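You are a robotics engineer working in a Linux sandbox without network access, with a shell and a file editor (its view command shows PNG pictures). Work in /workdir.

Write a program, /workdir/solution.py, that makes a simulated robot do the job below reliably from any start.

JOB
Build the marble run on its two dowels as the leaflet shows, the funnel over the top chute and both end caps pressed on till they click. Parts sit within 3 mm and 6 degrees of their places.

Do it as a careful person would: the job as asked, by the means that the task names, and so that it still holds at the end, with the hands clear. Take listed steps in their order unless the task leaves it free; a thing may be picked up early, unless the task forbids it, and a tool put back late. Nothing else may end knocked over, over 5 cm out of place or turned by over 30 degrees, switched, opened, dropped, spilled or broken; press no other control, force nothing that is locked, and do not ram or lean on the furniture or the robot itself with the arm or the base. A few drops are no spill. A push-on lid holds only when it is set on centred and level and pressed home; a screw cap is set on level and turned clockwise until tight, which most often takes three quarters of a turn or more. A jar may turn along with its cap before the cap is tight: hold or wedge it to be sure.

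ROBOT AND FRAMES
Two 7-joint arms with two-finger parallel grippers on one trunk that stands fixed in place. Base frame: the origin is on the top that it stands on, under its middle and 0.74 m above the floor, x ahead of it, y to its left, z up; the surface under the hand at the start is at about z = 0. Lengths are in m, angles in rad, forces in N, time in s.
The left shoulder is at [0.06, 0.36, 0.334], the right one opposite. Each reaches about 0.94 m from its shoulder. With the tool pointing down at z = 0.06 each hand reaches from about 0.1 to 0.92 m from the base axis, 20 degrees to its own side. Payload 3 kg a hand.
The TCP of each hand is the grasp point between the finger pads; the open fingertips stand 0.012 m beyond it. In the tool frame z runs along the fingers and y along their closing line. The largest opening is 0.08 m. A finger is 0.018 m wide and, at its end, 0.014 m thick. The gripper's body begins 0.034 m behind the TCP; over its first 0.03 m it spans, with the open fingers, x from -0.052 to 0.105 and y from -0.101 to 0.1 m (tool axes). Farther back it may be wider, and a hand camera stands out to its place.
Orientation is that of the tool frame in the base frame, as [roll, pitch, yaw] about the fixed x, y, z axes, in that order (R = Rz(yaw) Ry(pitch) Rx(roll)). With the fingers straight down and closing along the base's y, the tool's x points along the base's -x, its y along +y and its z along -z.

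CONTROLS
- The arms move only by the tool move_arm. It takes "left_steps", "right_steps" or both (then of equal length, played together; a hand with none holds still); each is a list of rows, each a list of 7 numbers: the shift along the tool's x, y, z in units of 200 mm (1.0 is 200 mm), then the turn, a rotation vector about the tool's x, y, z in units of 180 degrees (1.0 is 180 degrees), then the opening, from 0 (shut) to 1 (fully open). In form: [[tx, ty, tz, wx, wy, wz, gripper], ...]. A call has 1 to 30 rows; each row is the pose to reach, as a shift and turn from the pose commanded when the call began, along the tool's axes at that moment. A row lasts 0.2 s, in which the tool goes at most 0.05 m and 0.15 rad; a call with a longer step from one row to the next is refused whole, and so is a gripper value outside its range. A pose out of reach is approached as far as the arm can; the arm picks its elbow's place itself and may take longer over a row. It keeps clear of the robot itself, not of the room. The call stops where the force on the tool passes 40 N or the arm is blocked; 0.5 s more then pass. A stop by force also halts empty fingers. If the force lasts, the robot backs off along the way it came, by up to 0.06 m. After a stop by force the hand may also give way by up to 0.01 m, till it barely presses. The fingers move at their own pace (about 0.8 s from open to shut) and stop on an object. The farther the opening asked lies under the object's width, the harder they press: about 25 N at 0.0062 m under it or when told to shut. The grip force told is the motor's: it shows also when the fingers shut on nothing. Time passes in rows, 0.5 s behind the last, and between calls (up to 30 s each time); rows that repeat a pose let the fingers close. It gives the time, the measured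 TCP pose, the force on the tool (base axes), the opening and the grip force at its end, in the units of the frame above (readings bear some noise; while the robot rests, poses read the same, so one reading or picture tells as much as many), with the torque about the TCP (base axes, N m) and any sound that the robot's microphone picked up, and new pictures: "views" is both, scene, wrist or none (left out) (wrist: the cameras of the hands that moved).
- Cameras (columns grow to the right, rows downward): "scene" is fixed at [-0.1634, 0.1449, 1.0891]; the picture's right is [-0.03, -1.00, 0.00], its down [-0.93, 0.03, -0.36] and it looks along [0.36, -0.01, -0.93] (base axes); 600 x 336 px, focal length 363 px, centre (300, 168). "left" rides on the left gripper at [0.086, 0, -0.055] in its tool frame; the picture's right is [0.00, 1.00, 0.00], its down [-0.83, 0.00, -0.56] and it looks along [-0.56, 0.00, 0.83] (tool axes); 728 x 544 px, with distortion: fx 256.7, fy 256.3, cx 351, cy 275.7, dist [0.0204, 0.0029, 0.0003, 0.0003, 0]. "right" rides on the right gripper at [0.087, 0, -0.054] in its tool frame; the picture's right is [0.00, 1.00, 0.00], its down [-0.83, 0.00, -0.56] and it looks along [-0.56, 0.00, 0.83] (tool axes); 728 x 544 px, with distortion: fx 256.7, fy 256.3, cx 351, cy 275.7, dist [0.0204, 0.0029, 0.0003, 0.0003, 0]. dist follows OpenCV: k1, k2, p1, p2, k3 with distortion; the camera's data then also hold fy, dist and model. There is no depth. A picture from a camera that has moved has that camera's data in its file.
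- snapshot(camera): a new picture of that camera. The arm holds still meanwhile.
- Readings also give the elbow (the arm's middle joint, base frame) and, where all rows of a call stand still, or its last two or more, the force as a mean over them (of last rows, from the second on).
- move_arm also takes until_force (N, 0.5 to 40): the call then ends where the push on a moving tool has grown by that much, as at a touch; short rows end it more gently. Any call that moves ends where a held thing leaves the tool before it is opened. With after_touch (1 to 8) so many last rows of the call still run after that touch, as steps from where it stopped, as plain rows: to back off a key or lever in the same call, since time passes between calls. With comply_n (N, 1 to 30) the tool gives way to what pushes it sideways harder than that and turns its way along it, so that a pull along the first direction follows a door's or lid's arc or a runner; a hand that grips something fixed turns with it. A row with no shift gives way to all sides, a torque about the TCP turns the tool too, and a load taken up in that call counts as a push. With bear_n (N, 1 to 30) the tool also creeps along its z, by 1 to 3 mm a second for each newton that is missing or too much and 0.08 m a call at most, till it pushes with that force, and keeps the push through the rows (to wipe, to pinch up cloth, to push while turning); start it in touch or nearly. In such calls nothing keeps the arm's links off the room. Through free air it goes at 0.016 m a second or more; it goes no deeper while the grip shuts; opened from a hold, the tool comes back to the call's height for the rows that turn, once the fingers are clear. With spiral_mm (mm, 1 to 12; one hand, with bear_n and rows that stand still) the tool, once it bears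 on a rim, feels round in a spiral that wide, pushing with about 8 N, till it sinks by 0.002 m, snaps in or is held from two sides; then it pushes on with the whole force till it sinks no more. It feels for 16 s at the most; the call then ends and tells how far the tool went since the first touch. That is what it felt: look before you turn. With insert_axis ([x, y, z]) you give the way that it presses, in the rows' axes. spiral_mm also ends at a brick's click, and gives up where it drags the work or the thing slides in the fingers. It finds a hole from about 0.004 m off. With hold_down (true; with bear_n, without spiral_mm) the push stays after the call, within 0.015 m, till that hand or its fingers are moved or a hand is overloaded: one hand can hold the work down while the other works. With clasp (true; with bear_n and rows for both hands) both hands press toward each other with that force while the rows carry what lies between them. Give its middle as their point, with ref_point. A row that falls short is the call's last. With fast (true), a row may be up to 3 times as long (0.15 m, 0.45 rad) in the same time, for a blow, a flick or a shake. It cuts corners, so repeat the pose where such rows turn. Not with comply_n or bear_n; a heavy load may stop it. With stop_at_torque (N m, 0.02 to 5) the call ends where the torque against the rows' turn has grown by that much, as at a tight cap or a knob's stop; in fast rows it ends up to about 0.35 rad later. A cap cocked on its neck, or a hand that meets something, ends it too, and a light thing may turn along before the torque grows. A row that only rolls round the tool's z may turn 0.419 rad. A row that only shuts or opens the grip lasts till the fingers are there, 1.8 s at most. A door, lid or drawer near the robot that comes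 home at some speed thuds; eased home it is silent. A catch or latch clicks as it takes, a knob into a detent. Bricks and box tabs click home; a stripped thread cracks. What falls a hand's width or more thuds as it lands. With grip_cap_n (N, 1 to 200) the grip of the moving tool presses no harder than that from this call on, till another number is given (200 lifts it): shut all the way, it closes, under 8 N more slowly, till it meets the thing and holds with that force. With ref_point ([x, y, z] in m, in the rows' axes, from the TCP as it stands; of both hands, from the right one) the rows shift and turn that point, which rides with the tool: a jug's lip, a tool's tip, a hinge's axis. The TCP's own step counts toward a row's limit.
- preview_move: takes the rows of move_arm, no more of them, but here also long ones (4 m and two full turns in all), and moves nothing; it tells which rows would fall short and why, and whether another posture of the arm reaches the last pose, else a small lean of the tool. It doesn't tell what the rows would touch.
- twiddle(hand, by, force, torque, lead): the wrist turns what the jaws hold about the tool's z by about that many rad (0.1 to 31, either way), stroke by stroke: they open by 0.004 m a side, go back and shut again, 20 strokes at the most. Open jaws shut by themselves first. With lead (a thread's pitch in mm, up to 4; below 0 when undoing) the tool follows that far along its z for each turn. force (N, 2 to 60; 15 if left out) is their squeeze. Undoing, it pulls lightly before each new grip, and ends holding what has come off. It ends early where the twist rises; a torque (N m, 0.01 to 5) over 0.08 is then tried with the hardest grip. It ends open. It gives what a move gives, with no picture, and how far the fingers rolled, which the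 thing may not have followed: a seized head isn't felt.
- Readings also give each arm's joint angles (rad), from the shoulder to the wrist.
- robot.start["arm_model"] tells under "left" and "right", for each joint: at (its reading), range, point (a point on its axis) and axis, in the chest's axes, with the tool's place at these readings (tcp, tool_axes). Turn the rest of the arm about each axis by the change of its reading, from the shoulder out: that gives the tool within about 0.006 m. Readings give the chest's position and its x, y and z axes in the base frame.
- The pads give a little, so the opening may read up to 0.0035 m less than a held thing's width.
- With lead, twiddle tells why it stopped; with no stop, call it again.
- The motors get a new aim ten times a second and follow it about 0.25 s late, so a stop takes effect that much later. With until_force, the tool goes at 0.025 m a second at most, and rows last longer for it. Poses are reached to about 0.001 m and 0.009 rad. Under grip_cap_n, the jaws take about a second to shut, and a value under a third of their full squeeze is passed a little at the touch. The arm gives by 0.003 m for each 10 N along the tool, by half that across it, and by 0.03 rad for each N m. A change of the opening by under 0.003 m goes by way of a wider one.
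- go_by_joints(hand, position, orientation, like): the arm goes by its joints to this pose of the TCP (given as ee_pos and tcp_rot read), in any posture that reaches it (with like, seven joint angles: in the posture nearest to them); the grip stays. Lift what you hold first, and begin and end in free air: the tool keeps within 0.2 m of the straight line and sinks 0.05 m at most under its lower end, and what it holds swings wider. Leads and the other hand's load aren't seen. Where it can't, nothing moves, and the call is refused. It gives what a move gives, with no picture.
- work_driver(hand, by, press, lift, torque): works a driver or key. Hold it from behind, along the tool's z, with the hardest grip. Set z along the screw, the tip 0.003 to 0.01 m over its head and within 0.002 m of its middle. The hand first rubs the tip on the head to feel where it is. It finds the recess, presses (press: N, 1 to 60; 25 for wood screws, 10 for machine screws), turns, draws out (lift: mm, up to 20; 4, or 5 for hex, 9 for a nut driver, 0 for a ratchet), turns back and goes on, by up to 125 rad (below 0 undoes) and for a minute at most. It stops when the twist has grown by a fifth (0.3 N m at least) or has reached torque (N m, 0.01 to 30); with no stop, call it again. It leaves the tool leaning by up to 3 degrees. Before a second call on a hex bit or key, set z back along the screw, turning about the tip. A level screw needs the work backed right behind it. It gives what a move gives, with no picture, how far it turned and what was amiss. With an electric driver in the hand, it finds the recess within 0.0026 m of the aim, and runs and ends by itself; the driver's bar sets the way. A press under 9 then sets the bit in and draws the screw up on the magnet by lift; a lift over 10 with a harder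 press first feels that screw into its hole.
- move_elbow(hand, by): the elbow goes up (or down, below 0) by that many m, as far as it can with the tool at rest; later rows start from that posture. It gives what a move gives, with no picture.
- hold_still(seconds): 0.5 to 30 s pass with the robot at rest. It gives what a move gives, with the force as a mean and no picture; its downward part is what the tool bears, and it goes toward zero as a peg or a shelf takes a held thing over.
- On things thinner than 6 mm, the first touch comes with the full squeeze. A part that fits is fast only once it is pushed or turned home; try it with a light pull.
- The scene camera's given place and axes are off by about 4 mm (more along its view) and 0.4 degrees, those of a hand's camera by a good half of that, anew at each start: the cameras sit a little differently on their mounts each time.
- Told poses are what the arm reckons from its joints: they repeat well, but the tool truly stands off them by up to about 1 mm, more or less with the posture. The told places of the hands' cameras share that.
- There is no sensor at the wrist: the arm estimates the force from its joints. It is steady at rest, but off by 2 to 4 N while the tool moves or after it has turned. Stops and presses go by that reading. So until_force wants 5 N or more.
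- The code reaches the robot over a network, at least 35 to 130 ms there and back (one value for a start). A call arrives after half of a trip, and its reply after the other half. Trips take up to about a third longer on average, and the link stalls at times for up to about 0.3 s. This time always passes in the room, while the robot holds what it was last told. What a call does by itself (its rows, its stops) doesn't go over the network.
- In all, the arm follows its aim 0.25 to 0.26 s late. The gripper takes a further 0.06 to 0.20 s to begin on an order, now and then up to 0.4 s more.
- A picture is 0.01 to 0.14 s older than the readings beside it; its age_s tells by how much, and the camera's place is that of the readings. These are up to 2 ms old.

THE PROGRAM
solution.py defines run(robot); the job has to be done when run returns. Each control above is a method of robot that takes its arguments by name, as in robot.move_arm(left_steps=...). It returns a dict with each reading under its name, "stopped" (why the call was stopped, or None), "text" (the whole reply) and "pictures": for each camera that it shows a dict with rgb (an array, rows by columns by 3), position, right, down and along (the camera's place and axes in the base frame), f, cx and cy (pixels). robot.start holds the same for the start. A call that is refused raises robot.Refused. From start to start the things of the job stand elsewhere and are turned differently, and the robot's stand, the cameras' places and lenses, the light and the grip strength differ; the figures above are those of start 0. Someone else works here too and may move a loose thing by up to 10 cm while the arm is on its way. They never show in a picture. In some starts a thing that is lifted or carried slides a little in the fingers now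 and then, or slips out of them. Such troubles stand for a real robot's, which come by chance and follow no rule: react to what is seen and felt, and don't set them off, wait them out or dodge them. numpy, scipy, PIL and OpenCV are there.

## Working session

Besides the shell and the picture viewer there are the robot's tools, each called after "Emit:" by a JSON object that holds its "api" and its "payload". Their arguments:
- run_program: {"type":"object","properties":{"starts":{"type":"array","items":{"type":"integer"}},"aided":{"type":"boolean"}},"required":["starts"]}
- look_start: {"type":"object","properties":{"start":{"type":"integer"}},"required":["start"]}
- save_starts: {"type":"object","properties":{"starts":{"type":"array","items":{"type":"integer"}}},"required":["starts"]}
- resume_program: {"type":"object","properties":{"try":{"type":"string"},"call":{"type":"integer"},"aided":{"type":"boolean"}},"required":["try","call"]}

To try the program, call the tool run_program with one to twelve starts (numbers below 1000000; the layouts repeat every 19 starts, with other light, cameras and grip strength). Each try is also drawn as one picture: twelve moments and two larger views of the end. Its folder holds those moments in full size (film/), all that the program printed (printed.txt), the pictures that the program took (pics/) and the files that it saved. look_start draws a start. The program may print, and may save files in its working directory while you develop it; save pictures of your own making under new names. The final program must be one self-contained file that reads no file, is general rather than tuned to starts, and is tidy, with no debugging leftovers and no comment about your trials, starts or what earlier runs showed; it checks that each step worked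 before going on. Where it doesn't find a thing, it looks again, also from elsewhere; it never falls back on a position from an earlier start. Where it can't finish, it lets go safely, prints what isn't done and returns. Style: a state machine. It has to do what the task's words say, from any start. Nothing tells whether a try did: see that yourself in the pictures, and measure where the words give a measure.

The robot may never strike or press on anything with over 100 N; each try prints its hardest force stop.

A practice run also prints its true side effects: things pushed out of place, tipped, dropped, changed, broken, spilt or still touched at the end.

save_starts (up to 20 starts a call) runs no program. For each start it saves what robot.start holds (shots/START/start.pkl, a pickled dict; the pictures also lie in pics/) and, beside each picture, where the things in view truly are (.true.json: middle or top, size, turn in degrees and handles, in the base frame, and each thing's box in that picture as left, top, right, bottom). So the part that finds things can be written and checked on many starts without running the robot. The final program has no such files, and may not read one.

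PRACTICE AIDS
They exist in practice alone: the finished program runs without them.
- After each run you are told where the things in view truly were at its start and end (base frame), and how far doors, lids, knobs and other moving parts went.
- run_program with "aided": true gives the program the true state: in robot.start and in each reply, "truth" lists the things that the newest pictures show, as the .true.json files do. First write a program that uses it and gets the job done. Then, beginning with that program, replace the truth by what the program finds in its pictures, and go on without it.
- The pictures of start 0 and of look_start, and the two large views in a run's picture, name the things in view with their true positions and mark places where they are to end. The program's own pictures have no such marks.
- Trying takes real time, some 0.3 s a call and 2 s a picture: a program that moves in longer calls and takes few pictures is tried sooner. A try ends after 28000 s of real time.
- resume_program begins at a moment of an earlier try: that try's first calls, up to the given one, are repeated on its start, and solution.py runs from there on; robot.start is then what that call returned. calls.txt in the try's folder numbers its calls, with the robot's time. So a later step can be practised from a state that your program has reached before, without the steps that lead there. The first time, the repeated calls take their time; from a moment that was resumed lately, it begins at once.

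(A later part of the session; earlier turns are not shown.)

```bash
cd /workdir/dev; cat src/30_shapes.py src/40_views.py
```

```text
# ------------------------------------------------------------------ the kit's shapes

def segment(a, b, step):
    """Points along a straight edge, each followed by its direction."""
    a, b = np.asarray(a, float), np.asarray(b, float)
    count = int(norm(b - a) / step) + 1
    return np.hstack([a + (np.arange(count)[:, None] + 0.5) / count * (b - a), np.tile(unit(b - a), (count, 1))])


def circle(x, z, radius, step):
    angle = np.linspace(0, 2 * np.pi, max(12, int(2 * np.pi * radius / step)), endpoint=False)
    out = np.c_[np.cos(angle), np.sin(angle), 0 * angle]
    return np.hstack([[x, 0, z] + radius * out, np.cross(Z, out)])


class Solid:
    """An outline in the xz plane (mm), drawn out over a span of y or else spun round the upright at x."""
    CELL = 0.15 * MM

    def __init__(self, outline, span=None, x=0):
        self.corners, self.x = np.array(outline) * MM, x * MM
        self.span = span and np.array(span) * MM
        self.origin = self.corners.min(0) - 3 * self.CELL
        cells = np.round((self.corners - self.origin) / self.CELL).astype(np.int32)
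        filled = cv2.fillPoly(np.zeros(cells.max(0)[::-1] + 3, np.uint8), [cells], 1)
        self.mask = cv2.erode(filled, None).T > 0

    def contains(self, points):
        x, y, z = np.moveaxis(points, -1, 0)
        flat = (np.hypot(x - self.x, y) if self.span is None else x, z)
        inside = self.mask[tuple(np.clip((f - o) / self.CELL + 0.5, 0, n - 1).astype(int)
                                 for f, o, n in zip(flat, self.origin, self.mask.shape))]
        return inside if self.span is None else inside & (y > self.span[0] + 1e-4) & (y < self.span[1] - 1e-4)

    def sides(self):
        return zip(self.corners, np.roll(self.corners, -1, 0))

    def creases(self, step):
        if self.span is None:
            return [circle(self.x, z, r, step) for r, z in self.corners if r > 0]
        near, far = self.span
        return [segment(*ends, step) for (u, v), (s, t) in self.sides()
                for ends in (([u, near, v], [s, near, t]), ([u, far, v], [s, far, t]), ([u, near, v], [u, far, v]))]

    def hatching(self, step):
        """Lines that cover the faces swept by the outline."""
        outline = np.vstack([segment([u, 0, v], [s, 0, t], step) for (u, v), (s, t) in self.sides()])[:, [0, 2]]
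        return [circle(self.x, z, u, step) if self.span is None else segment(*([u, y, z] for y in self.span), step)
                for u, z in outline]

    def silhouette(self, eye, step):
        """Where the round faces turn away from an eye."""
        lines, out = [], eye - self.x * X
        for (r, z), (s, t) in self.sides() if self.span is None else ():
            cosine = (r + (s - r) / (t - z) * (eye[2] - z)) / norm(out[:2]) if z != t and r > 0 else 1
            if abs(cosine) < 0.95:
                for angle in heading(out) + np.arccos(cosine) * np.array([1, -1]):
                    side = np.array([np.cos(angle), np.sin(angle), 0])
                    lines.append(segment([self.x, 0, z] + r * side, [self.x, 0, t] + s * side, step))
        return lines


class Shape:
    """A rigid part of the kit, made of solids and of marks: the rims of its holes."""

    def __init__(self, name, colour, solids, marks=(), step=2 * MM):
        self.name, self.colour, self.solids, self.step = name, colour, solids, step
        self.creases = np.vstack([edge for solid in solids for edge in solid.creases(step)] + list(marks))
        self.low, self.high = self.creases[:, :3].min(0), self.creases[:, :3].max(0)
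        self.middle = (self.low + self.high) / 2
        self.round = len(solids) == 1
        self.skin = np.vstack([line[:, :3] for solid in solids for line in solid.creases(MM) + solid.hatching(2 * MM)])
        spray = np.random.default_rng(0).uniform(self.low, self.high, (6000, 3))
        self.body = spray[self.contains(spray)][:300]

    def contains(self, points):
        return np.any([solid.contains(points) for solid in self.solids], 0)

    def hides(self, points, eye):
        """Which points the shape hides from an eye, both given in its own frame."""
        way = unit(eye - points)
        near, far = np.sort([(corner - points) / (way + 1e-9) for corner in (self.low, self.high)], 0)
        near = np.maximum(near.max(1), 0)
        hidden = near < far.min(1)
        rays = points[hidden, None] + (near[hidden, None] + np.arange(1, 60) * MM)[..., None] * way[hidden, None]
        hidden[hidden] = self.contains(rays.astype(np.float32)).any(1)
        return hidden

    def edges(self, eye):
        edges = np.vstack([self.creases] + [line for s in self.solids for line in s.silhouette(eye, 2 * MM)])
        return edges[~self.hides(edges[:, :3], eye)]


def rectangle(u0, u1, z0, z1):
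    return [(u0, z0), (u1, z0), (u1, z1), (u0, z1)]


def tube(length):
    return Solid(rectangle(4.3, 10, 0, length))


def dowel(x, tip):
    return Solid([(0, 18), (4, 18), (4, tip - 3), (2, tip), (0, tip)], x=x)


def slot_rim(z):
    corners = np.array([(214.5, -4.5, z), (225.5, -4.5, z), (225.5, 4.5, z), (214.5, 4.5, z)]) * MM
    return [segment(a, b, MM) for a, b in zip(corners, np.roll(corners, 1, 0))]


# Each part's origin lies at the foot of the hole that goes over a dowel; x points to its other end.
SPAN = 220 * MM
BASE = Shape("base", "wood", [Solid(rectangle(-30, 250, 0, 18), (-55, 55)), dowel(0, 246), dowel(220, 192)],
             [circle(192 * MM, 18 * MM, 15.75 * MM, 2 * MM)], 5 * MM)
WALL = [(13, 0), (180, -23.6), (207, -23.6), (207, -3.6), (180, -3.6), (13, 20)]
CHUTE = Shape("chute", "wood", [Solid(rectangle(-13, 13, 0, 14), (-14, 14)),
                                Solid(rectangle(207, 233, -24, -10), (-14, 14)),
                                Solid(WALL, (-14, -10.4)), Solid(WALL, (10.4, 14)),
                                Solid([(13, 0), (180, -23.6), (180, -20.2), (13, 3.5)], (-10.4, 10.4))],
              [circle(0, 14 * MM, 4.5 * MM, MM), *slot_rim(-10)], 4 * MM)
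FUNNEL = Shape("funnel", "teal", [tube(30), Solid(rectangle(9, 34, 13, 19), (-2, 2)),
                                  Solid([(10.5, 11), (12, 11), (12, 18), (26, 38), (24.5, 38), (10.5, 18)], x=46)])
CUP = Shape("cup", "blue", [Solid([(0, 0), (14.6, 0), (15, 18), (13.3, 18), (13.3, 1.6), (0, 1.6)])])
CAP = Shape("end cap", "red", [Solid(rectangle(0, 14, 0, 13))], [circle(0, 0, 4 * MM, MM)])
SHORT = Shape("short spacer", "yellow", [tube(24)])
MEDIUM = Shape("medium spacer", "white", [tube(48)])
LONG = Shape("long spacer", "green", [tube(72)])


@dataclass(eq=False)
class Part:
    shape: Shape
    pose: np.ndarray
    score: float = 0.0          # how well the pictures bear it out, 0 to 1

    @property
    def middle(self):
        return apply(self.pose, self.shape.middle)

    @property
    def skin(self):
        return apply(self.pose, self.shape.skin)

    def nudged(self, twist, score=0.0):
        """The part, shifted along its own axes and turned about its middle."""
        R = turn(twist[3:])
        return Part(self.shape, self.pose @ pose(twist[:3] + self.shape.middle - R @ self.shape.middle, R), score)


# ------------------------------------------------------------------ pictures

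# Hue (degrees) and saturation ranges once the picture is balanced on the table's grey.
COLOURS = {"red": (-15, 11, 0.3, 1), "wood": (16, 46, 0.19, 0.56), "yellow": (37, 56, 0.52, 1),
           "green": (108, 149, 0.24, 1), "teal": (153, 188, 0.26, 1), "blue": (205, 234, 0.25, 1),
           "white": (10, 90, 0.03, 0.22)}


def sample(image, pixels):
    """Image values at a 2-D array of pixel positions; 0 outside the image."""
    return cv2.remap(image, pixels.astype(np.float32), None, cv2.INTER_LINEAR).astype(np.float32)


class View:
    """One picture of a hand camera, with the place it was taken from."""
    FINGER = np.array([(x * w, y, z) for x in (-1, 1) for w, y, z in
                       ((10, -1, 13), (10, 16, 13), (12, -1, -40), (12, 30, -40))]) * MM

    def __init__(self, picture, arm):
        self.arm, self.tool = arm, arm.pose
        axes = np.transpose([picture["right"], picture["down"], picture["along"]])
        self.told = pose(picture["position"], turn(rotvec(axes)))
        self.focal = np.array([picture["f"], picture.get("fy", picture["f"])])
        self.centre = np.array([picture["cx"], picture["cy"]])
        self.lens = np.array(picture.get("dist", np.zeros(5)))
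        self.rgb = np.ascontiguousarray(picture["rgb"], np.uint8)
        self.clear = np.zeros(self.rgb.shape[:2], np.uint8)     # where the hand isn't in the way
        self.width = arm.width
        self.mask_hand()

    def mask_hand(self):
        palm = self.project(apply(self.tool, np.array([22, 0, -32]) * MM))
        self.clear[4:int(palm[1]), 4:-4] = 1
        for side in (1, -1):
            corners = self.project(apply(self.tool, (self.FINGER + self.width / 2 * Y) * [1, side, 1]))
            cv2.fillConvexPoly(self.clear, cv2.convexHull(corners.astype(np.int32)), 0)

    @property
    def camera(self):
        return self.told @ self.arm.mount

    @cached_property
    def colours(self):
        """For each pixel, one bit for each of the kit's colours."""
        some = self.rgb[::6, ::6][self.clear[::6, ::6] > 0] + 1.0
        grey = np.median(self.rgb[-30:, ::6], (0, 1)) + 1
        for tolerance in (0.2, 0.12, 0.08):
            alike = np.ptp(np.log(some / grey), axis=1) < tolerance
            grey = np.median(some[alike], 0) if alike.mean() > 0.03 else grey
        balanced = cv2.GaussianBlur(self.rgb / grey.astype(np.float32), None, 0.7)
        hue, saturation, value = cv2.split(cv2.cvtColor(balanced, cv2.COLOR_RGB2HSV))
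        hue[hue > 300] -= 360
        return sum(((hue > h0) & (hue < h1) & (saturation > s0) & (saturation <= s1) & (value > 0.15))
                   .astype(np.uint8) << bit for bit, (h0, h1, s0, s1) in enumerate(COLOURS.values()))

    def coloured(self, *names):
        return np.float32(self.colours & sum(1 << list(COLOURS).index(name) for name in names) > 0)

    @cached_property
    def grain(self):
        """The doubled direction of edges as vectors, finely and coarsely blurred."""
        root = cv2.GaussianBlur(np.sqrt(self.rgb + np.float32(4)), None, 0.7)
        dx, dy = cv2.Scharr(root, -1, 1, 0) / 32, cv2.Scharr(root, -1, 0, 1) / 32
        xx, xy, yy = (np.einsum("ijk,ijk->ij", a, b) for a, b in ((dx, dx), (dx, dy), (dy, dy)))
        vectors = cv2.merge([xx - yy, 2 * xy]) / (xx + yy + 0.5 ** 2)[..., None]
        return (128 + 127 * np.dstack([cv2.GaussianBlur(vectors, None, s) for s in (1, 3)])).astype(np.uint8)

    def bend(self, x, y):
        k1, k2, p1, p2, k3 = self.lens.tolist()
        r2 = np.minimum(x * x + y * y, 9)
        gain = 1 + r2 * (k1 + r2 * (k2 + r2 * k3)) + 2 * (p1 * y + p2 * x)
        return np.stack([x * gain + p2 * r2, y * gain + p1 * r2], -1)

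    def project(self, points):
        x, y, z = np.moveaxis(apply(inverse(self.camera).astype(points.dtype), points), -1, 0)
        z = np.maximum(z, 1e-3)
        pixels = self.bend(x / z, y / z) * self.focal.astype(points.dtype) + self.centre.astype(points.dtype)
        return np.clip(pixels, -3000, 3000)

    def rays(self, pixels):
        """Directions in the camera's frame."""
        flat = bent = (pixels - self.centre) / self.focal
        for _ in range(8):
            flat = flat + bent - self.bend(*flat.T)
        return unit(np.c_[flat, np.ones(len(flat))])

    def sees(self, points, others=()):
        """Which points are in the picture and hidden neither by the hand nor by some parts."""
        seen = sample(self.clear, self.project(points)[None])[0] > 0 if len(points) else np.zeros(0, bool)
        for other in others:
            back = inverse(other.pose)
            seen[seen] = ~other.shape.hides(apply(back, points[seen]), apply(back, self.camera[:3, 3]))
        return seen

    def edges(self, part, others=()):
        """The edges of a part that should show in this picture, in the part's frame."""
        edges = part.shape.edges(apply(inverse(part.pose), self.camera[:3, 3]))
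        return edges[self.sees(apply(part.pose, edges[:, :3]), others)]

    def trace(self, T, edges):
        """Pixels of edges at a pose, and the directions across them."""
        pixels = self.project(apply(T, edges[:, :3]))
        along = unit(self.project(apply(T, edges[:, :3] + 1e-4 * edges[:, 3:])) - pixels)
        return pixels, along[:, ::-1] * [1, -1]

    def find_edges(self, pixels, across, reach):
        """How far off the nearest clear edge lies from each pixel, and how clear it is (0 to 1)."""
        offsets = np.arange(-2 * reach - 2, 2 * reach + 2.1, 0.5)
        lines = pixels[:, None] + offsets[:, None] * across[:, None]
        along = across[:, None, ::-1] * [1, -1]
        strips = [np.sqrt(sample(self.rgb, lines + s * along) + 4) for s in (-1, 0, 1)]
        slope = norm(ndimage.gaussian_filter1d(sum(strips) * (2 / 3), 1.2, axis=1, order=1))
        askew = norm(ndimage.gaussian_filter1d((strips[2] - strips[0]) / 2, 1.2, axis=1))
        clarity = (slope ** 2 / (slope ** 2 + 9 * askew ** 2 + 0.3 ** 2))[:, 1:-1]
        peak = (slope[:, 1:-1] > slope[:, :-2]) & (slope[:, 1:-1] >= slope[:, 2:])
        merit = peak * clarity * slope[:, 1:-1] ** 0.3 * np.exp(-0.5 * (offsets[1:-1] / reach) ** 2)
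        rows, best = np.arange(len(pixels)), merit.argmax(1)
        a, b, c = (slope[rows, best + k] for k in range(3))
        fine = np.clip(0.25 * (c - a) / np.maximum(2 * b - a - c, 1e-6), -0.25, 0.25)
        return offsets[best + 1] + fine, (peak * clarity)[rows, best]


def nudged(T, twist):
    """A pose shifted and turned along its own axes."""
    return T @ pose(twist[:3], turn(twist[3:]))


def leeway(shift, swing):
    """How far a pose may be off along (mm) and about (degrees) its own axes."""
    return np.r_[np.broadcast_to(shift, 3) * MM, np.broadcast_to(swing, 3) * DEG] + 1e-6


def edge_equations(view, T, edges, reach, pivot=0):
    """For each edge: its motion in the picture per twist of the part, its offset and its clarity."""
    pixels, across = view.trace(T, edges)
    points = edges[:, :3]
    rate = np.transpose([np.sum((view.project(apply(T, points + 1e-4 * axis)) - pixels) * across, 1) / 1e-4
                         for axis in (X, Y, Z)])
    return np.c_[rate, np.cross(points - pivot, rate), np.transpose(view.find_edges(pixels, across, reach))]


def robust_step(rates, offsets, clarity, reach, spread, gone):
    """The step that best meets edge equations, given the prior spread and the way gone so far."""
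    step = np.zeros(len(spread))
    for scale in np.geomspace(reach, max(0.3 * reach, 0.6), 5):
        weighted = rates.T * clarity / (1 + ((offsets - rates @ step) / scale) ** 2) ** 2
        step = np.linalg.solve(weighted @ rates + np.diag(spread ** -2), weighted @ offsets - gone / spread ** 2)
    return step


def fit(part, views, spread, others=(), reaches=(4, 2.5, 1.5, 1.5)):
    """The part, moved so that its edges lie on those in the pictures."""
    gone, score = np.zeros(6), 0.0
    for count, reach in enumerate(reaches):
        T = part.nudged(gone).pose
        if count % 2 == 0:
            seen = [(view, view.edges(Part(part.shape, T), others)) for view in views]
        rows = [edge_equations(view, T, edges, reach, part.shape.middle) for view, edges in seen if len(edges) > 8]
        if not rows:
            return Part(part.shape, part.pose)
        rows = np.vstack(rows)
        rates, offsets, clarity = rows[:, :6], rows[:, 6], rows[:, 7]
        step = robust_step(rates, offsets, clarity, reach, spread, gone)
        gone += step
        score = np.mean(clarity * np.exp(-0.5 * (offsets - rates @ step) ** 2))
    return part.nudged(gone, score)


def best_views(part, views, count=4):
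    """The views that show most of a part, from nearest."""
    body = apply(part.pose, part.shape.body[:40])
    merit = [view.sees(body).mean() ** 2 / norm(view.camera[:3, 3] - part.middle) for view in views]
    return [views[i] for i in np.argsort(merit)[::-1][:count] if merit[i] > 0]


def search(part, views, spread, others=(), tries=150):
    """The part, moved to where colours and edge directions suit it best, by ever finer random trials."""
    random, clues = np.random.default_rng(1), []
    for view in views:
        edges = random.permutation(view.edges(part, others))[:160]
        if len(edges) > 8:
            angle = 2 * heading(view.trace(part.pose, edges)[1])
            clues.append((view, np.vstack([part.shape.body[:50], edges[:, :3]]).astype(np.float32),
                          np.tile(np.c_[np.cos(angle), np.sin(angle)], 2), view.coloured(part.shape.colour)))
    elite = np.zeros((1, 6))
    for scale in (1, 0.5, 0.25, 0.12, 0.06):
        twists = np.vstack([elite, random.choice(elite, tries) + random.normal(0, scale * spread, (tries, 6))])
        R = (part.pose[:3, :3] @ turn(twists[:, 3:])).astype(np.float32)
        t = (apply(part.pose, part.shape.middle + twists[:, :3]) - R @ part.shape.middle).astype(np.float32)
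        merit = -0.002 * np.sum((twists / spread) ** 2, 1)
        for view, points, directions, coloured in clues:
            pixels = view.project(points @ R.transpose(0, 2, 1) + t[:, None])
            clear = sample(view.clear, pixels)
            agreement = np.einsum("hnk,nk->hn", sample(view.grain, pixels[:, 50:]) / 128 - 1, directions)
            merit += np.mean(agreement * clear[:, 50:], 1) / len(clues)
            if part.shape.colour != "wood":
                merit += np.mean((sample(coloured, pixels[:, :50]) - 0.7) * clear[:, :50], 1) / len(clues)
        elite = twists[np.argsort(-merit)[:8]]
    return part.nudged(elite[0])
```

```bash
cd /workdir/dev; cat src/50_calibrate.py src/60_find.py src/70_room.py
```

```text
# ------------------------------------------------------------------ camera mounts

FINGERTIP_OUTLINE = np.array([(9, 1, 9.3), (9, 9.2, 9.3), (9, 9.2, -5.2), (-9, 9, -5.2), (-9, 1, -5.2)]) * MM


def match_features(views):
    """Rows of two view numbers and the two rays along which they see the same spot."""
    finder, matcher, found = cv2.SIFT_create(1500, contrastThreshold=0.015), cv2.BFMatcher(), []
    for view in views:
        spots, looks = finder.detectAndCompute(cv2.cvtColor(view.rgb, cv2.COLOR_RGB2GRAY),
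                                               cv2.erode(view.clear, None, iterations=8))
        found.append((view.rays(cv2.KeyPoint_convert(spots) - 0.25), looks))
    return np.array([(i, j, *found[i][0][best.queryIdx], *found[j][0][best.trainIdx])
                     for i, j in itertools.combinations(range(len(views)), 2)
                     for best, second in matcher.knnMatch(found[i][1], found[j][1], k=2)
                     if best.distance < 0.75 * second.distance])


def ray_misses(views, matches):
    """By how many pixels the matched rays miss each other."""
    first, second = np.array([view.camera for view in views])[matches[:, :2].astype(int).T]
    base_line = second[:, :3, 3] - first[:, :3, 3]
    a = np.einsum("nij,nj->ni", first[:, :3, :3], matches[:, 2:5])
    b = np.einsum("nij,nj->ni", second[:, :3, :3], matches[:, 5:8])
    across_a, across_b = np.cross(base_line, a), np.cross(base_line, b)
    return views[0].focal[0] * np.sum(across_a * b, 1) / np.hypot(norm(across_a), norm(across_b))


def calibrate(arm, views):
    """Set the camera's mount so that rays to one spot meet and the black fingertips show where they are."""
    matches = match_features(views)
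    matches = matches[np.abs(ray_misses(views, matches)) < 12]
    still = copy.copy(views[0])
    still.rgb = np.mean([view.rgb for view in views], 0).astype(np.uint8)
    corners = [(FINGERTIP_OUTLINE + still.width / 2 * Y) * [1, side, 1] for side in (1, -1)]
    edges = np.vstack([segment(a, b, 0.6 * MM)[2:-2] for line in corners for a, b in zip(line, line[1:])])

    def misses(twist):
        arm.mount = nudged(np.eye(4), twist)
        moved = np.sum((still.project(apply(still.tool, edges[:, :3])) - pixels) * across, 1)
        return np.r_[0.5 * ray_misses(views, matches), clarity * (moved - offsets), 0.2 * twist / leeway(3, 0.3)]

    twist = np.zeros(6)
    for reach in (9, 5, 2.5, 1.5):
        pixels, across = still.trace(still.tool, edges)
        offsets, clarity = still.find_edges(pixels, across, reach)
        twist = least_squares(misses, twist, loss="cauchy", f_scale=reach / 3, x_scale=1e-3).x
        arm.mount = nudged(np.eye(4), twist)


# ------------------------------------------------------------------ finding the parts

class Sheet:
    """A grid on a stack of parallel planes, onto which pictures are laid."""
    CELL = 2 * MM

    def __init__(self, frame, size):
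        self.frame, blocks = frame, (np.array(size) / self.CELL / 8).astype(int)
        self.size = tuple(8 * blocks)
        self.knots = np.dstack(np.meshgrid(*[(8 * np.arange(n) + 3.5) * self.CELL for n in blocks], [0]))

    def lay(self, views, images, depth):
        """Each view's image on one plane, with weights that tell where it shows it well."""
        knots = apply(self.frame, self.knots + depth * Z).astype(np.float32)
        for view, image in zip(views, images):
            facing = unit(view.camera[:3, 3] - knots) @ self.frame[:3, 2]
            pixels = cv2.resize(view.project(knots), self.size)
            weight = cv2.resize(np.clip(4 * (facing - 0.45), 0, 1).astype(np.float32), self.size)
            yield sample(image, pixels), weight * cv2.remap(view.clear, pixels, None, cv2.INTER_NEAREST)

    def vote(self, layers):
        """The weighted mean of laid images, marked down where few views show the place."""
        total, count = 0, 0.3
        for image, weight in layers:
            total, count = total + image * weight, count + weight
        return total / np.maximum(count, 2)

    def points(self, rows, columns, depths):
        return apply(self.frame, np.c_[columns * self.CELL, rows * self.CELL, depths + 0 * rows])

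    def peaks(self, score, depths, least, count, apart=11):
        rows, columns = np.nonzero((score >= cv2.dilate(score, np.ones((apart, apart)))) & (score > least))
        best = np.argsort(-score[rows, columns])[:count]
        return self.points(rows, columns, np.broadcast_to(depths, score.shape)[rows, columns])[best]


TABLE = Sheet(pose([0, -0.5, 0]), (0.75, 1.35))


def ring_kernel(inner, outer):
    ticks = np.arange(-int(outer / Sheet.CELL), int(outer / Sheet.CELL) + 1) * Sheet.CELL
    radius = np.hypot(*np.meshgrid(ticks, ticks))
    return ((radius >= inner) & (radius <= outer)).astype(np.uint8)


def ring_mean(image, inner, outer):
    kernel = ring_kernel(inner, outer)
    return cv2.filter2D(image, -1, kernel / kernel.sum())


def best_depths(depths, rate):
    """For each cell of a sheet, the best rating over its planes and the depth that has it."""
    best = where = np.float32(-1)
    for depth in depths:
        rating = rate(depth)
        best, where = np.maximum(best, rating), np.where(rating > best, np.float32(depth), where)
    return best, where


def pairs_apart(points, distance):
    return [(a, b) for a, b in itertools.permutations(points, 2) if abs(norm(b - a) - distance) < 6 * MM]


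def guess_base(views):
    """Dowels are the only upright lines that look like wood or spacers from all sides."""
    wood = [view.coloured("wood", "yellow", "green") for view in views]
    score = np.mean([TABLE.vote(TABLE.lay(views, wood, z * MM)) for z in range(50, 190, 22)], 0)
    feet = TABLE.peaks(ring_mean(score, 0, 3 * MM) - 0.7 * ring_mean(score, 10 * MM, 20 * MM), 0.0, 0.15, 6)
    return [Part(BASE, pose(a, turn(heading(b - a) * Z))) for a, b in pairs_apart(feet, SPAN)]


def guess_chutes(views):
    """A chute shows as two dark holes in light wood, a known distance apart."""
    images = [cv2.merge([grey, grey * cv2.dilate(view.coloured("wood"), None)])
              for view in views for grey in [view.rgb.mean(2, dtype=np.float32)]]

    def holes(image):
        rim = cv2.erode(image[..., 1], ring_kernel(7 * MM, 9 * MM))
        return np.clip(1 - (image[..., 0] + 1) / (rim + 1), 0, 0.5)

    score, heights = best_depths(np.arange(10, 80, 4) * MM, lambda z: cv2.blur(
        TABLE.vote((holes(image), weight) for image, weight in TABLE.lay(views, images, z)), (3, 3)))
    guesses, fall = [], np.arctan2(24 * MM, SPAN)
    for a, b in pairs_apart(TABLE.peaks(score, heights, 0.06, 12), SPAN / np.cos(fall)):
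        tilt = -np.arcsin(unit(b - a)[2]) - fall
        guesses.append(Part(CHUTE, pose(a, turn(heading(b - a) * Z) @ turn(tilt * Y)) @ pose(-14 * MM * Z)))
    return guesses


def spots_of_colour(shape, views):
    """Places where all views show a part's colour, and less of it round about."""
    height, inner, outer = (24, 20, 34) if shape is FUNNEL else (12, 9, 20)
    score = TABLE.vote(TABLE.lay(views, [view.coloured(shape.colour) for view in views], height * MM))
    score = ring_mean(score, 0, inner * MM) - ring_mean(score, outer * MM, (outer + 12) * MM)
    return TABLE.peaks(score, 0.0, 0.2, 12, 15)


def resting(shape, spot, rotation):
    """A part with its middle over a spot and its lowest point on the table."""
    lowest = (shape.creases[:, :3] @ rotation[2]).min()
    return Part(shape, at_height(pose(spot - rotation @ shape.middle, rotation), -lowest))


def loose_leeway(part, height=2):
    """How far a part that rests on something may be off the pose known for it."""
    upness = np.abs(part.pose[2, :3])
    shift = 3 + (height - 3) * upness ** 2
    if not part.shape.round:
        return leeway(shift, (0, 0, 1) if part.shape is BASE else (2, 1.5, 2) if part.shape is CHUTE else 5)
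    return leeway(shift, (0.5, 0.5, 0) if upness[2] > 0.99 else (3 + 3 * upness) * [1, 1, 0])


def find_upright(shape, views):
    if shape in (BASE, CHUTE):
        return guess_base(views) if shape is BASE else guess_chutes(views)
    if shape is not FUNNEL:
        return [resting(shape, spot, np.eye(3)) for spot in spots_of_colour(shape, views)]
    guesses = [resting(shape, spot - 15 * MM * R[:, 0], R) for spot in spots_of_colour(shape, views)[:2]
               for R in turn(np.arange(8)[:, None] * 45 * DEG * Z) @ turn(10 * DEG * Y)]
    return [search(guess, best_views(guess, views), leeway(5, (5, 7, 18))) for guess in guesses]


def find_lying(shape, views):
    if not shape.round:
        return []
    guesses = [resting(shape, spot, R) for spot in spots_of_colour(shape, views)[:6]
               for R in turn(np.arange(8 if shape in (CUP, CAP) else 4)[:, None] * 45 * DEG * Z) @ turn(90 * DEG * Y)]
    spread = leeway((2, 4, 0.25 * shape.high[2] / MM), (20, 0, 0))
    return [search(guess, best_views(guess, views), spread) for guess in guesses]


def colour_share(part, views, others):
    """How much of a part has its colour in a typical view."""
    body = apply(part.pose, part.shape.body[:80])
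    shares = [sample(view.coloured(part.shape.colour), view.project(body)[None])[0][view.sees(body, others)]
              for view in views]
    return np.median([share.mean() for share in shares if len(share) > 10] or [0])


def rated(part, views, spread, others=()):
    """The fitted part, with a score that counts its colour too."""
    part = fit(part, views, spread, others)
    if part.shape.colour != "wood":
        part.score *= min(1, colour_share(part, views, others) / (0.4 if part.shape is MEDIUM else 0.75))
    return part


def refound(part, views, spread, others):
    """The part as it shows near the pose known for it."""
    return max((rated(guess, views, spread, others) for guess in (part, search(part, views, spread, others))),
               key=lambda found: found.score)


def overlap(a, b):
    gaps = cKDTree(apply(a.pose, a.shape.body)).query(apply(b.pose, b.shape.body))[0]
    return np.mean(gaps < 5 * MM) > 0.15


def find(shape, count, views, known=(), doubted=()):
    """Up to `count` parts of one shape that aren't among those known; those doubted before count for less."""
    candidates = []
    for propose in (find_upright, find_lying):
        for guess in propose(shape, views):
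            part = rated(guess, best_views(guess, views, 6), loose_leeway(guess))
            part.score *= 0.7 ** sum(other.shape is shape and norm(other.middle - part.middle) < 8 * MM for other in doubted)
            candidates.append(part)
        found = []
        for part in sorted(candidates, key=lambda part: -part.score):
            if part.score > SEEN and not any(overlap(part, other) for other in [*known, *found]):
                found.append(part)
        if len(found) >= count and found[count - 1].score > SURE:
            break
    return found[:count]


SEEN, FAIR, SURE = 0.2, 0.3, 0.55


# ------------------------------------------------------------------ what is in the way

SLOPE = Sheet(pose([0.4, -0.5, 0], turn(-60 * DEG * Y)), (0.31, 1.35))      # leaflets lean like this
LEAFLET_HEIGHT = 0.267
MAST_PLATE = Part(Shape("mast plate", None, [Solid(rectangle(-90, 73, 88, 108), (-26, 26))]), np.eye(4))


def agreement(sheet, views, greys, depth):
    """How well the pictures' patterns match on one plane: near 1 where a surface lies in it."""
    total = squares = count = 0
    for image, weight in sheet.lay(views, greys, depth):
        image -= cv2.blur(image, (5, 5))
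        image *= weight / np.sqrt(cv2.blur(image * image, (7, 7)) + 0.15 ** 2)
        total, squares, count = total + image, squares + image * image, count + weight
    return cv2.blur((total * total - squares) / np.maximum(count * (count - 1), 9), (5, 5))


def matching_depths(sheet, views, depths):
    greys = [cv2.GaussianBlur(np.sqrt(view.rgb.mean(2, dtype=np.float32)), None, 0.7) for view in views]
    return best_depths(depths, lambda depth: agreement(sheet, views, greys, depth))


def map_clutter(views):
    """Points on the low things on the table."""
    score, heights = matching_depths(TABLE, views, np.arange(0, 90, 3) * MM)
    rows, columns = np.nonzero(score > 0.35)
    points, outdone = TABLE.points(rows, columns, heights[rows, columns]), 0
    for view in views:      # a match is a ghost if its pixels match better elsewhere
        u, v = np.clip(view.project(points), 0, np.array(view.clear.shape[::-1]) - 1).astype(int).T
        best = np.zeros(view.clear.shape, np.float32)
        np.maximum.at(best, (v, u), score[rows, columns])
        outdone += view.clear[v, u] * ((0.8 * cv2.dilate(best, None)[v, u] > score[rows, columns]) - 0.5)
    points = points[(outdone < 0) & (points[:, 2] > 7 * MM)]
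    return points[cKDTree(points).query_ball_point(points, 7 * MM, return_length=True) > 6]


def map_leaflets(views):
    """Points on each leaflet: a large patch of pattern on a leaning plane."""
    score, depths = matching_depths(SLOPE, views, np.arange(0, -170, -3) * MM)
    matched, leaflets = score > 0.35, []
    matched[:, :8] = False
    while matched.sum() > 800:
        values, counts = np.unique(depths[matched], return_counts=True)
        flush = matched & (np.abs(depths - values[counts.argmax()]) < 13 * MM)
        patches, count = ndimage.label(ndimage.binary_dilation(flush, iterations=3))
        for rows, columns in (np.nonzero(flush & (patches == patch + 1)) for patch in range(count)):
            if len(rows) > 500 and columns.std() > 12:
                plane = np.polyfit(rows, depths[rows, columns], 1)
                rows, columns = np.mgrid[rows.min() + 3:rows.max() - 2, :200].reshape(2, -1)
                points = SLOPE.points(rows, columns, np.polyval(plane, rows))
                leaflets.append(points[points[:, 2] < LEAFLET_HEIGHT])
        matched &= ~flush
    return leaflets


def apart_from(points, parts):
    """The points that belong to none of some parts."""
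    return points[cKDTree(np.vstack([part.skin for part in parts])).query(points)[0] > 9 * MM]


def ball(radius, count=500):
    """Points spread evenly over a sphere."""
    z, angle = np.linspace(-1, 1, count), 2.4 * np.arange(count)
    return radius * np.c_[np.sqrt(1 - z * z) * np.cos(angle), np.sqrt(1 - z * z) * np.sin(angle), z]


@cache
def robot_points(arm, other):
    """Points on what one hand must keep clear of: the mast, both arms' feet and the parked arm."""
    parked = other.chain.links(other.chain.solve(other.way_to_park()[-1][None])[0])[0]
    points = [MAST_PLATE.skin, box_skin((-250, -20, 900), (15, 20, 900), 2),
              circle(0, 0.06, 0.052, MM)[:, :3],
              *(middle + ball(LINK_RADIUS) for middle in parked)]
    for shoulder in (arm.chain.shoulder, other.chain.shoulder):
        points += [shoulder * [1, 1, 0] + circle(0, z, radius, MM)[:, :3] for z, radius in ((0.15, 0.082), (0.4, 0.065))]
    return np.vstack(points)


class Relief:
    """Everything in the way as a height map, so that a pose that is clear can be reached from above."""
    CELL, CORNER, SHAPE = 2 * MM, np.array([-0.1, -0.6]), (450, 800)
    MARGINS = np.array([0, 2, 4, 6, 10, 14, 20, 28]) * MM

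    def __init__(self, points, base):
        self.middle = base.middle
        heights = np.zeros(self.SHAPE, np.float32)
        np.maximum.at(heights, self.cells(points), points[:, 2])
        back, left = self.cells(base.middle + [0.315, 0.8, 0])      # the window sill and the side wall
        heights[back:] = heights[:, left:] = 2
        self.grown = np.dstack([cv2.dilate(heights, ring_kernel(0, m + MM)) for m in self.MARGINS])

    def open_spots(self, footprint, count=3):
        """Places between the robot and the base that leave most room round a footprint."""
        spots = self.middle * [1, 1, 0] + np.mgrid[-0.24:-0.115:0.01, -0.25:0.25:0.01, :1].reshape(3, -1).T
        low, high = (cv2.distanceTransform(np.uint8(self.grown[..., 0] < z), cv2.DIST_L2, 5)
                     [self.cells(spots[:, None] + footprint)].min(1) * self.CELL for z in (3 * MM, 35 * MM))
        merit, best = np.minimum(low, 0.04) + 0.2 * np.minimum(high, 0.13) - 0.02 * norm(spots - self.middle), []
        merit[(low < 8 * MM) | (spots[:, 0] < 0.12)] = -np.inf
        while len(best) < count and merit.max() > -np.inf:
            best.append(spots[merit.argmax()])
            merit[norm(spots - best[-1]) < 0.05] = -np.inf
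        return best

    def cells(self, points):
        cells = np.clip(np.rint((points[..., :2] - self.CORNER) / self.CELL), 0, np.array(self.SHAPE) - 1)
        return tuple(np.moveaxis(cells.astype(int), -1, 0))

    def clearance(self, points, sideways=False):
        """The widest margin that points keep from everything, or only to their sides; below 0 if they touch."""
        clear = (points[:, 2:] > self.grown[self.cells(points)] + (-1.5 * MM if sideways else self.MARGINS)).all(0)
        return self.MARGINS[clear].max(initial=-2 * MM)
```

```bash
cd /workdir/dev; cat src/80_plan.py
```

```text
# ------------------------------------------------------------------ planning a step

@dataclass
class Step:
    """One part of the leaflet and its place on the base, in mm from the foot of the tall dowel."""
    shape: Shape
    x: float
    seat: float             # the part's height when it is home
    entries: tuple          # its heights where a hole meets a dowel's tip, or it meets the recess
    yaw: float = 0

    def at(self, height):
        return pose(np.array([self.x, 0, height]) * MM, turn(self.yaw * DEG * Z))

    @property
    def release(self):
        """The palm can't pass a dowel's tip, so a spacer slides the rest of the way."""
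        return self.entries[0] - 22 if self.shape in SPACERS else self.seat


SPACERS = (SHORT, MEDIUM, LONG)
LEAFLET = [Step(CUP, 192, 14.5, (18,)),
           Step(MEDIUM, 0, 18, (246,)), Step(SHORT, 220, 18, (192,)), Step(CHUTE, 0, 66, (246, 216)),
           Step(SHORT, 0, 80, (246,)), Step(LONG, 220, 56, (192,)), Step(CHUTE, 220, 128, (270, 192), 180),
           Step(LONG, 0, 118, (246,)), Step(SHORT, 220, 142, (192,)), Step(CHUTE, 0, 190, (246, 216)),
           Step(FUNNEL, 0, 204, (246,)),
           Step(CAP, 0, 236, (246,)), Step(CAP, 220, 182, (192,))]


def built(base, done):
    return [Part(step.shape, base.pose @ step.at(step.seat)) for step in LEAFLET[:done]]


@dataclass
class Plan:
    cost: float
    arm: Arm = None
    part: Part = None
    source: np.ndarray = None       # the part's pose, of those that look alike the one to grasp it by
    pick: np.ndarray = None         # the tool's pose for taking it
    goal: np.ndarray = None         # the part's pose where it is let go
    goals: object = None            # what else would do

    def __bool__(self):
        return bool(self.cost < np.inf)


def spins(step):
    return np.array([pose(rotation=turn(angle * DEG * Z)) for angle in np.arange(0, 360, step)])


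def grip_width(shape):
    return {CUP: 30, CAP: 28, CHUTE: 28}.get(shape, 20) * MM


def grip_opening(shape):
    return grip_width(shape) + (5.5 if shape is CHUTE else 8) * MM


@cache
def grasps(shape):
    """Ways to hold a part: the tool's pose in the part's frame, and a cost."""
    def hold(x, z, yaw, pitch, cost):
        return pose(np.array([x, 0, z]) * MM, tool_down(yaw * DEG, pitch * DEG)), cost

    pitches = (0, -7, 7, -14, 14, -21, 21, -29, 29, -37, 37, -45, 45, -60, 60, -75, 75, -90, 90)
    if shape is CHUTE:      # best with the camera raised over one end, so that it sees that hole
        ways = [hold(x, 17 - 0.141 * x, yaw, pitch, abs(out - 105) / 25 + abs(pitch + 20) / 25
                     + 2 * (pitch < 10 and out > 92 - 0.6 * pitch))
                for out in (45, 62, 80, 92, 103, 115, 130, 150, 175) for x, yaw in ((out, 180), (220 - out, 0))
                for pitch in (-45, -37, -30, -25, -20, -10, 0, 12, 20, 30)]
    elif shape is FUNNEL:   # best with the bowl in front of the camera
        ways = [hold(0, 21, yaw, pitch, abs(pitch + 10) / 40 + abs(yaw) / 90)
                for yaw in range(-180, 180, 15) for pitch in (-45, -35, -25, -10, 0, 15, 30)]
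    elif shape is CUP:      # a little off its middle, to keep the fingers from the dowel beside the recess
        ways = [hold(-2, 18, 0, pitch, abs(pitch) / 60) for pitch in pitches]
    else:
        z = {CAP: 13, SHORT: 15}.get(shape, shape.high[2] / MM - 14)
        ways = [hold(0, z, 0, pitch, abs(pitch) / 30) for pitch in pitches]
    skin = cKDTree(shape.skin)
    return sorted(((G, cost) for G, cost in ways if apply(inverse(G), shape.skin)[:, 2].max() < 0.075
                   and skin.query(apply(G, HAND), distance_upper_bound=6 * MM)[0].min() == np.inf
                   and skin.query(apply(G, fingers(grip_opening(shape))))[0].min() > 2.5 * MM), key=lambda way: way[1])


def squeeze_cost(clearance, least):
    return np.inf if clearance < least - 1e-6 else 8 * np.exp((least - clearance) / (4 * MM))


def pose_costs(arm, poses, opening, relief, finger_margin):
    """What speaks against going down to each of some tool poses: tight places and awkward postures."""
    costs, tips, chain, q = np.zeros(len(poses)), fingers(opening), arm.chain, None
    for i, T in enumerate(poses):
        costs[i] = 0.5 * squeeze_cost(relief.clearance(apply(T, tips), sideways=True), finger_margin)
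        if costs[i] < np.inf:
            costs[i] += squeeze_cost(relief.clearance(apply(T, HAND)), 2 * MM)
    for T in arm.refused:
        costs[(norm((poses - T)[:, :2, 3]) < 15 * MM) & (np.abs(poses - T).max((1, 2)) < 0.2)] += 15
    left = np.flatnonzero(costs < np.inf)
    for share in (1, 0.6, 0.3, 0):
        if not len(left):
            break
        tools = np.array([shifted(T, share * max(TRAVEL_Z - T[2, 3], 0) * Z) for T in poses[left]])
        q, reached = chain.solve(tools, q)
        room, swivel = np.minimum(q - chain.low, chain.high - q), np.abs(q[:, 2])
        reached &= (room[:, 6] > 0.08) | (swivel < 0.6)     # a wrist at its stop throws the elbow about
        costs[left] += np.where(reached, 1.5 * np.exp(-room.min(1) / 0.1) + swivel + 0.05 * q[:, 4] ** 2
                                + 0.5 * np.maximum(1.2 - q[:, 3], 0), np.inf)
        left, q = left[reached], q[reached]
        for i, T, links in zip(left, tools[reached], chain.links(q) if len(q) else ()):
            from_itself = min(cdist(links[-5:], links[:8]).min() - 0.05, cdist(apply(T, HAND[::30]), links[:8]).min())
            costs[i] += 8 * np.exp((0.09 - from_itself) / 0.012)
            if share in (0, 1):
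                costs[i] += squeeze_cost(relief.clearance((links[-7:, None] + LINK_SKIN).reshape(-1, 3)), 6 * MM)
    return np.where(costs < 60, costs, np.inf)


LINK_SKIN = ball(LINK_RADIUS - 4 * MM, 260)[:150]


def lowest(T, points):
    return (points @ T[2, :3]).min() + T[2, 3]


def lifted_off(T, part):
    """A grasp, raised as far as the fingertips need to stay off what the part rests on."""
    floor = max(lowest(part.pose, part.shape.creases[:, :3]), 0)
    return shifted(T, max(floor + 1.5 * MM - lowest(T, fingers(grip_opening(part.shape))), 0) * Z)


def goals_on_base(base, step):
    """The poses in which a step's part may be let go on the base, and their costs, for any grasp."""
    turns = spins(7.5 if step.shape is CUP else 15 if step.shape.round else 360)
    return lambda grasp: (base.pose @ step.at(step.release) @ turns, 0, 2 * MM if step.shape is CUP else -np.inf)


def goals_on_table(shape, relief):
    """The poses in which a part may be set down in the open, as upright as a grasp allows."""
    spots = relief.open_spots((shape.body[:60] - shape.middle) @ turn(90 * DEG * Z))
    up = turn({CHUTE: 6.6, FUNNEL: -14}.get(shape, 0) * DEG * Y) @ Z
    tools = np.array([tool_down(90 * DEG, pitch * DEG) for pitch in range(-45, 30)])

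    def goals(grasp):
        turns = tools @ grasp[:3, :3].T
        tilts = np.arccos(np.clip(turns[:, 2] @ up, -1, 1))
        if shape in SPACERS:        # a spacer that leans would topple
            tilts = 10 * np.minimum(tilts, np.abs(tilts - 90 * DEG) + 5 * DEG)
        ends = [resting(shape, spot, spin[:3, :3] @ turns[tilts.argmin()]).pose
                for spot in spots for spin in spins(180 if shape is CHUTE else 20)]
        ends = [shifted(T, max(MM - lowest(T @ grasp, fingers(grip_opening(shape))), 0) * Z) for T in ends]
        return np.reshape(ends, (-1, 4, 4)), 6 * tilts.min(), 0
    return goals


def rate_goals(arm, shape, holds, relief, goals):
    """For each of some grasps: the goals that suit it, their costs and the wrist's twist at them."""
    ends, costs, finger_margins = zip(*map(goals, holds))
    tools = np.concatenate([some @ grasp for some, grasp in zip(ends, holds)])
    cuts = np.cumsum([len(some) for some in ends])
    extras = np.split(pose_costs(arm, tools, grip_opening(shape), relief, finger_margins[0]), cuts)
    return list(zip(ends, map(np.add, costs, extras), np.split(arm.chain.twist(tools), cuts)))


def best_plan(arm, part, relief, goals):
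    """The cheapest way for one arm to bring a part to one of its goals; its cost is infinite if there is none."""
    shape, best = part.shape, Plan(np.inf, arm, part)
    looks_same = [part] + [part.nudged(np.r_[0, 0, 0, np.pi * Y])] * (shape in SPACERS)
    alike = [same.pose @ spin for same in looks_same for spin in spins(10 if shape.round else 360)]
    options = [(number, P, pick, cost + 4 * abs(T[2, 1]) + 200 * (pick - T)[2, 3])
               for number, (grasp, cost) in enumerate(grasps(shape)) for P, T in zip(alike, alike @ grasp)
               if T[2, 2] < -0.6 and abs(T[2, 1]) < 0.4 for pick in [lifted_off(T, part)] if (pick - T)[2, 3] < 8 * MM]
    if not options:
        return best
    numbers, sources, picks, costs = map(np.array, zip(*options))
    costs += pose_costs(arm, picks, grip_opening(shape), relief, 0)
    while costs.min() < best.cost:      # a few grasps at a time, the most promising first
        batch = list(dict.fromkeys(numbers[np.argsort(costs)][:np.sum(costs < best.cost)]))[:3 if shape.round else 30]
        for number, (ends, end_costs, twists) in zip(
                batch, rate_goals(arm, shape, [grasps(shape)[number][0] for number in batch], relief, goals)):
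            own = np.flatnonzero(numbers == number)
            totals = costs[own, None] + end_costs + 0.3 * np.abs(arm.chain.twist(picks[own])[:, None] - twists)
            if totals.min(initial=np.inf) < best.cost:
                i, j = np.unravel_index(totals.argmin(), totals.shape)
                best = Plan(totals[i, j], arm, part, sources[own[i]], picks[own[i]], ends[j], goals)
            costs[own] = np.inf
    return best


def cheapest(plans):
    return min(plans, key=lambda plan: plan.cost, default=Plan(np.inf))
```

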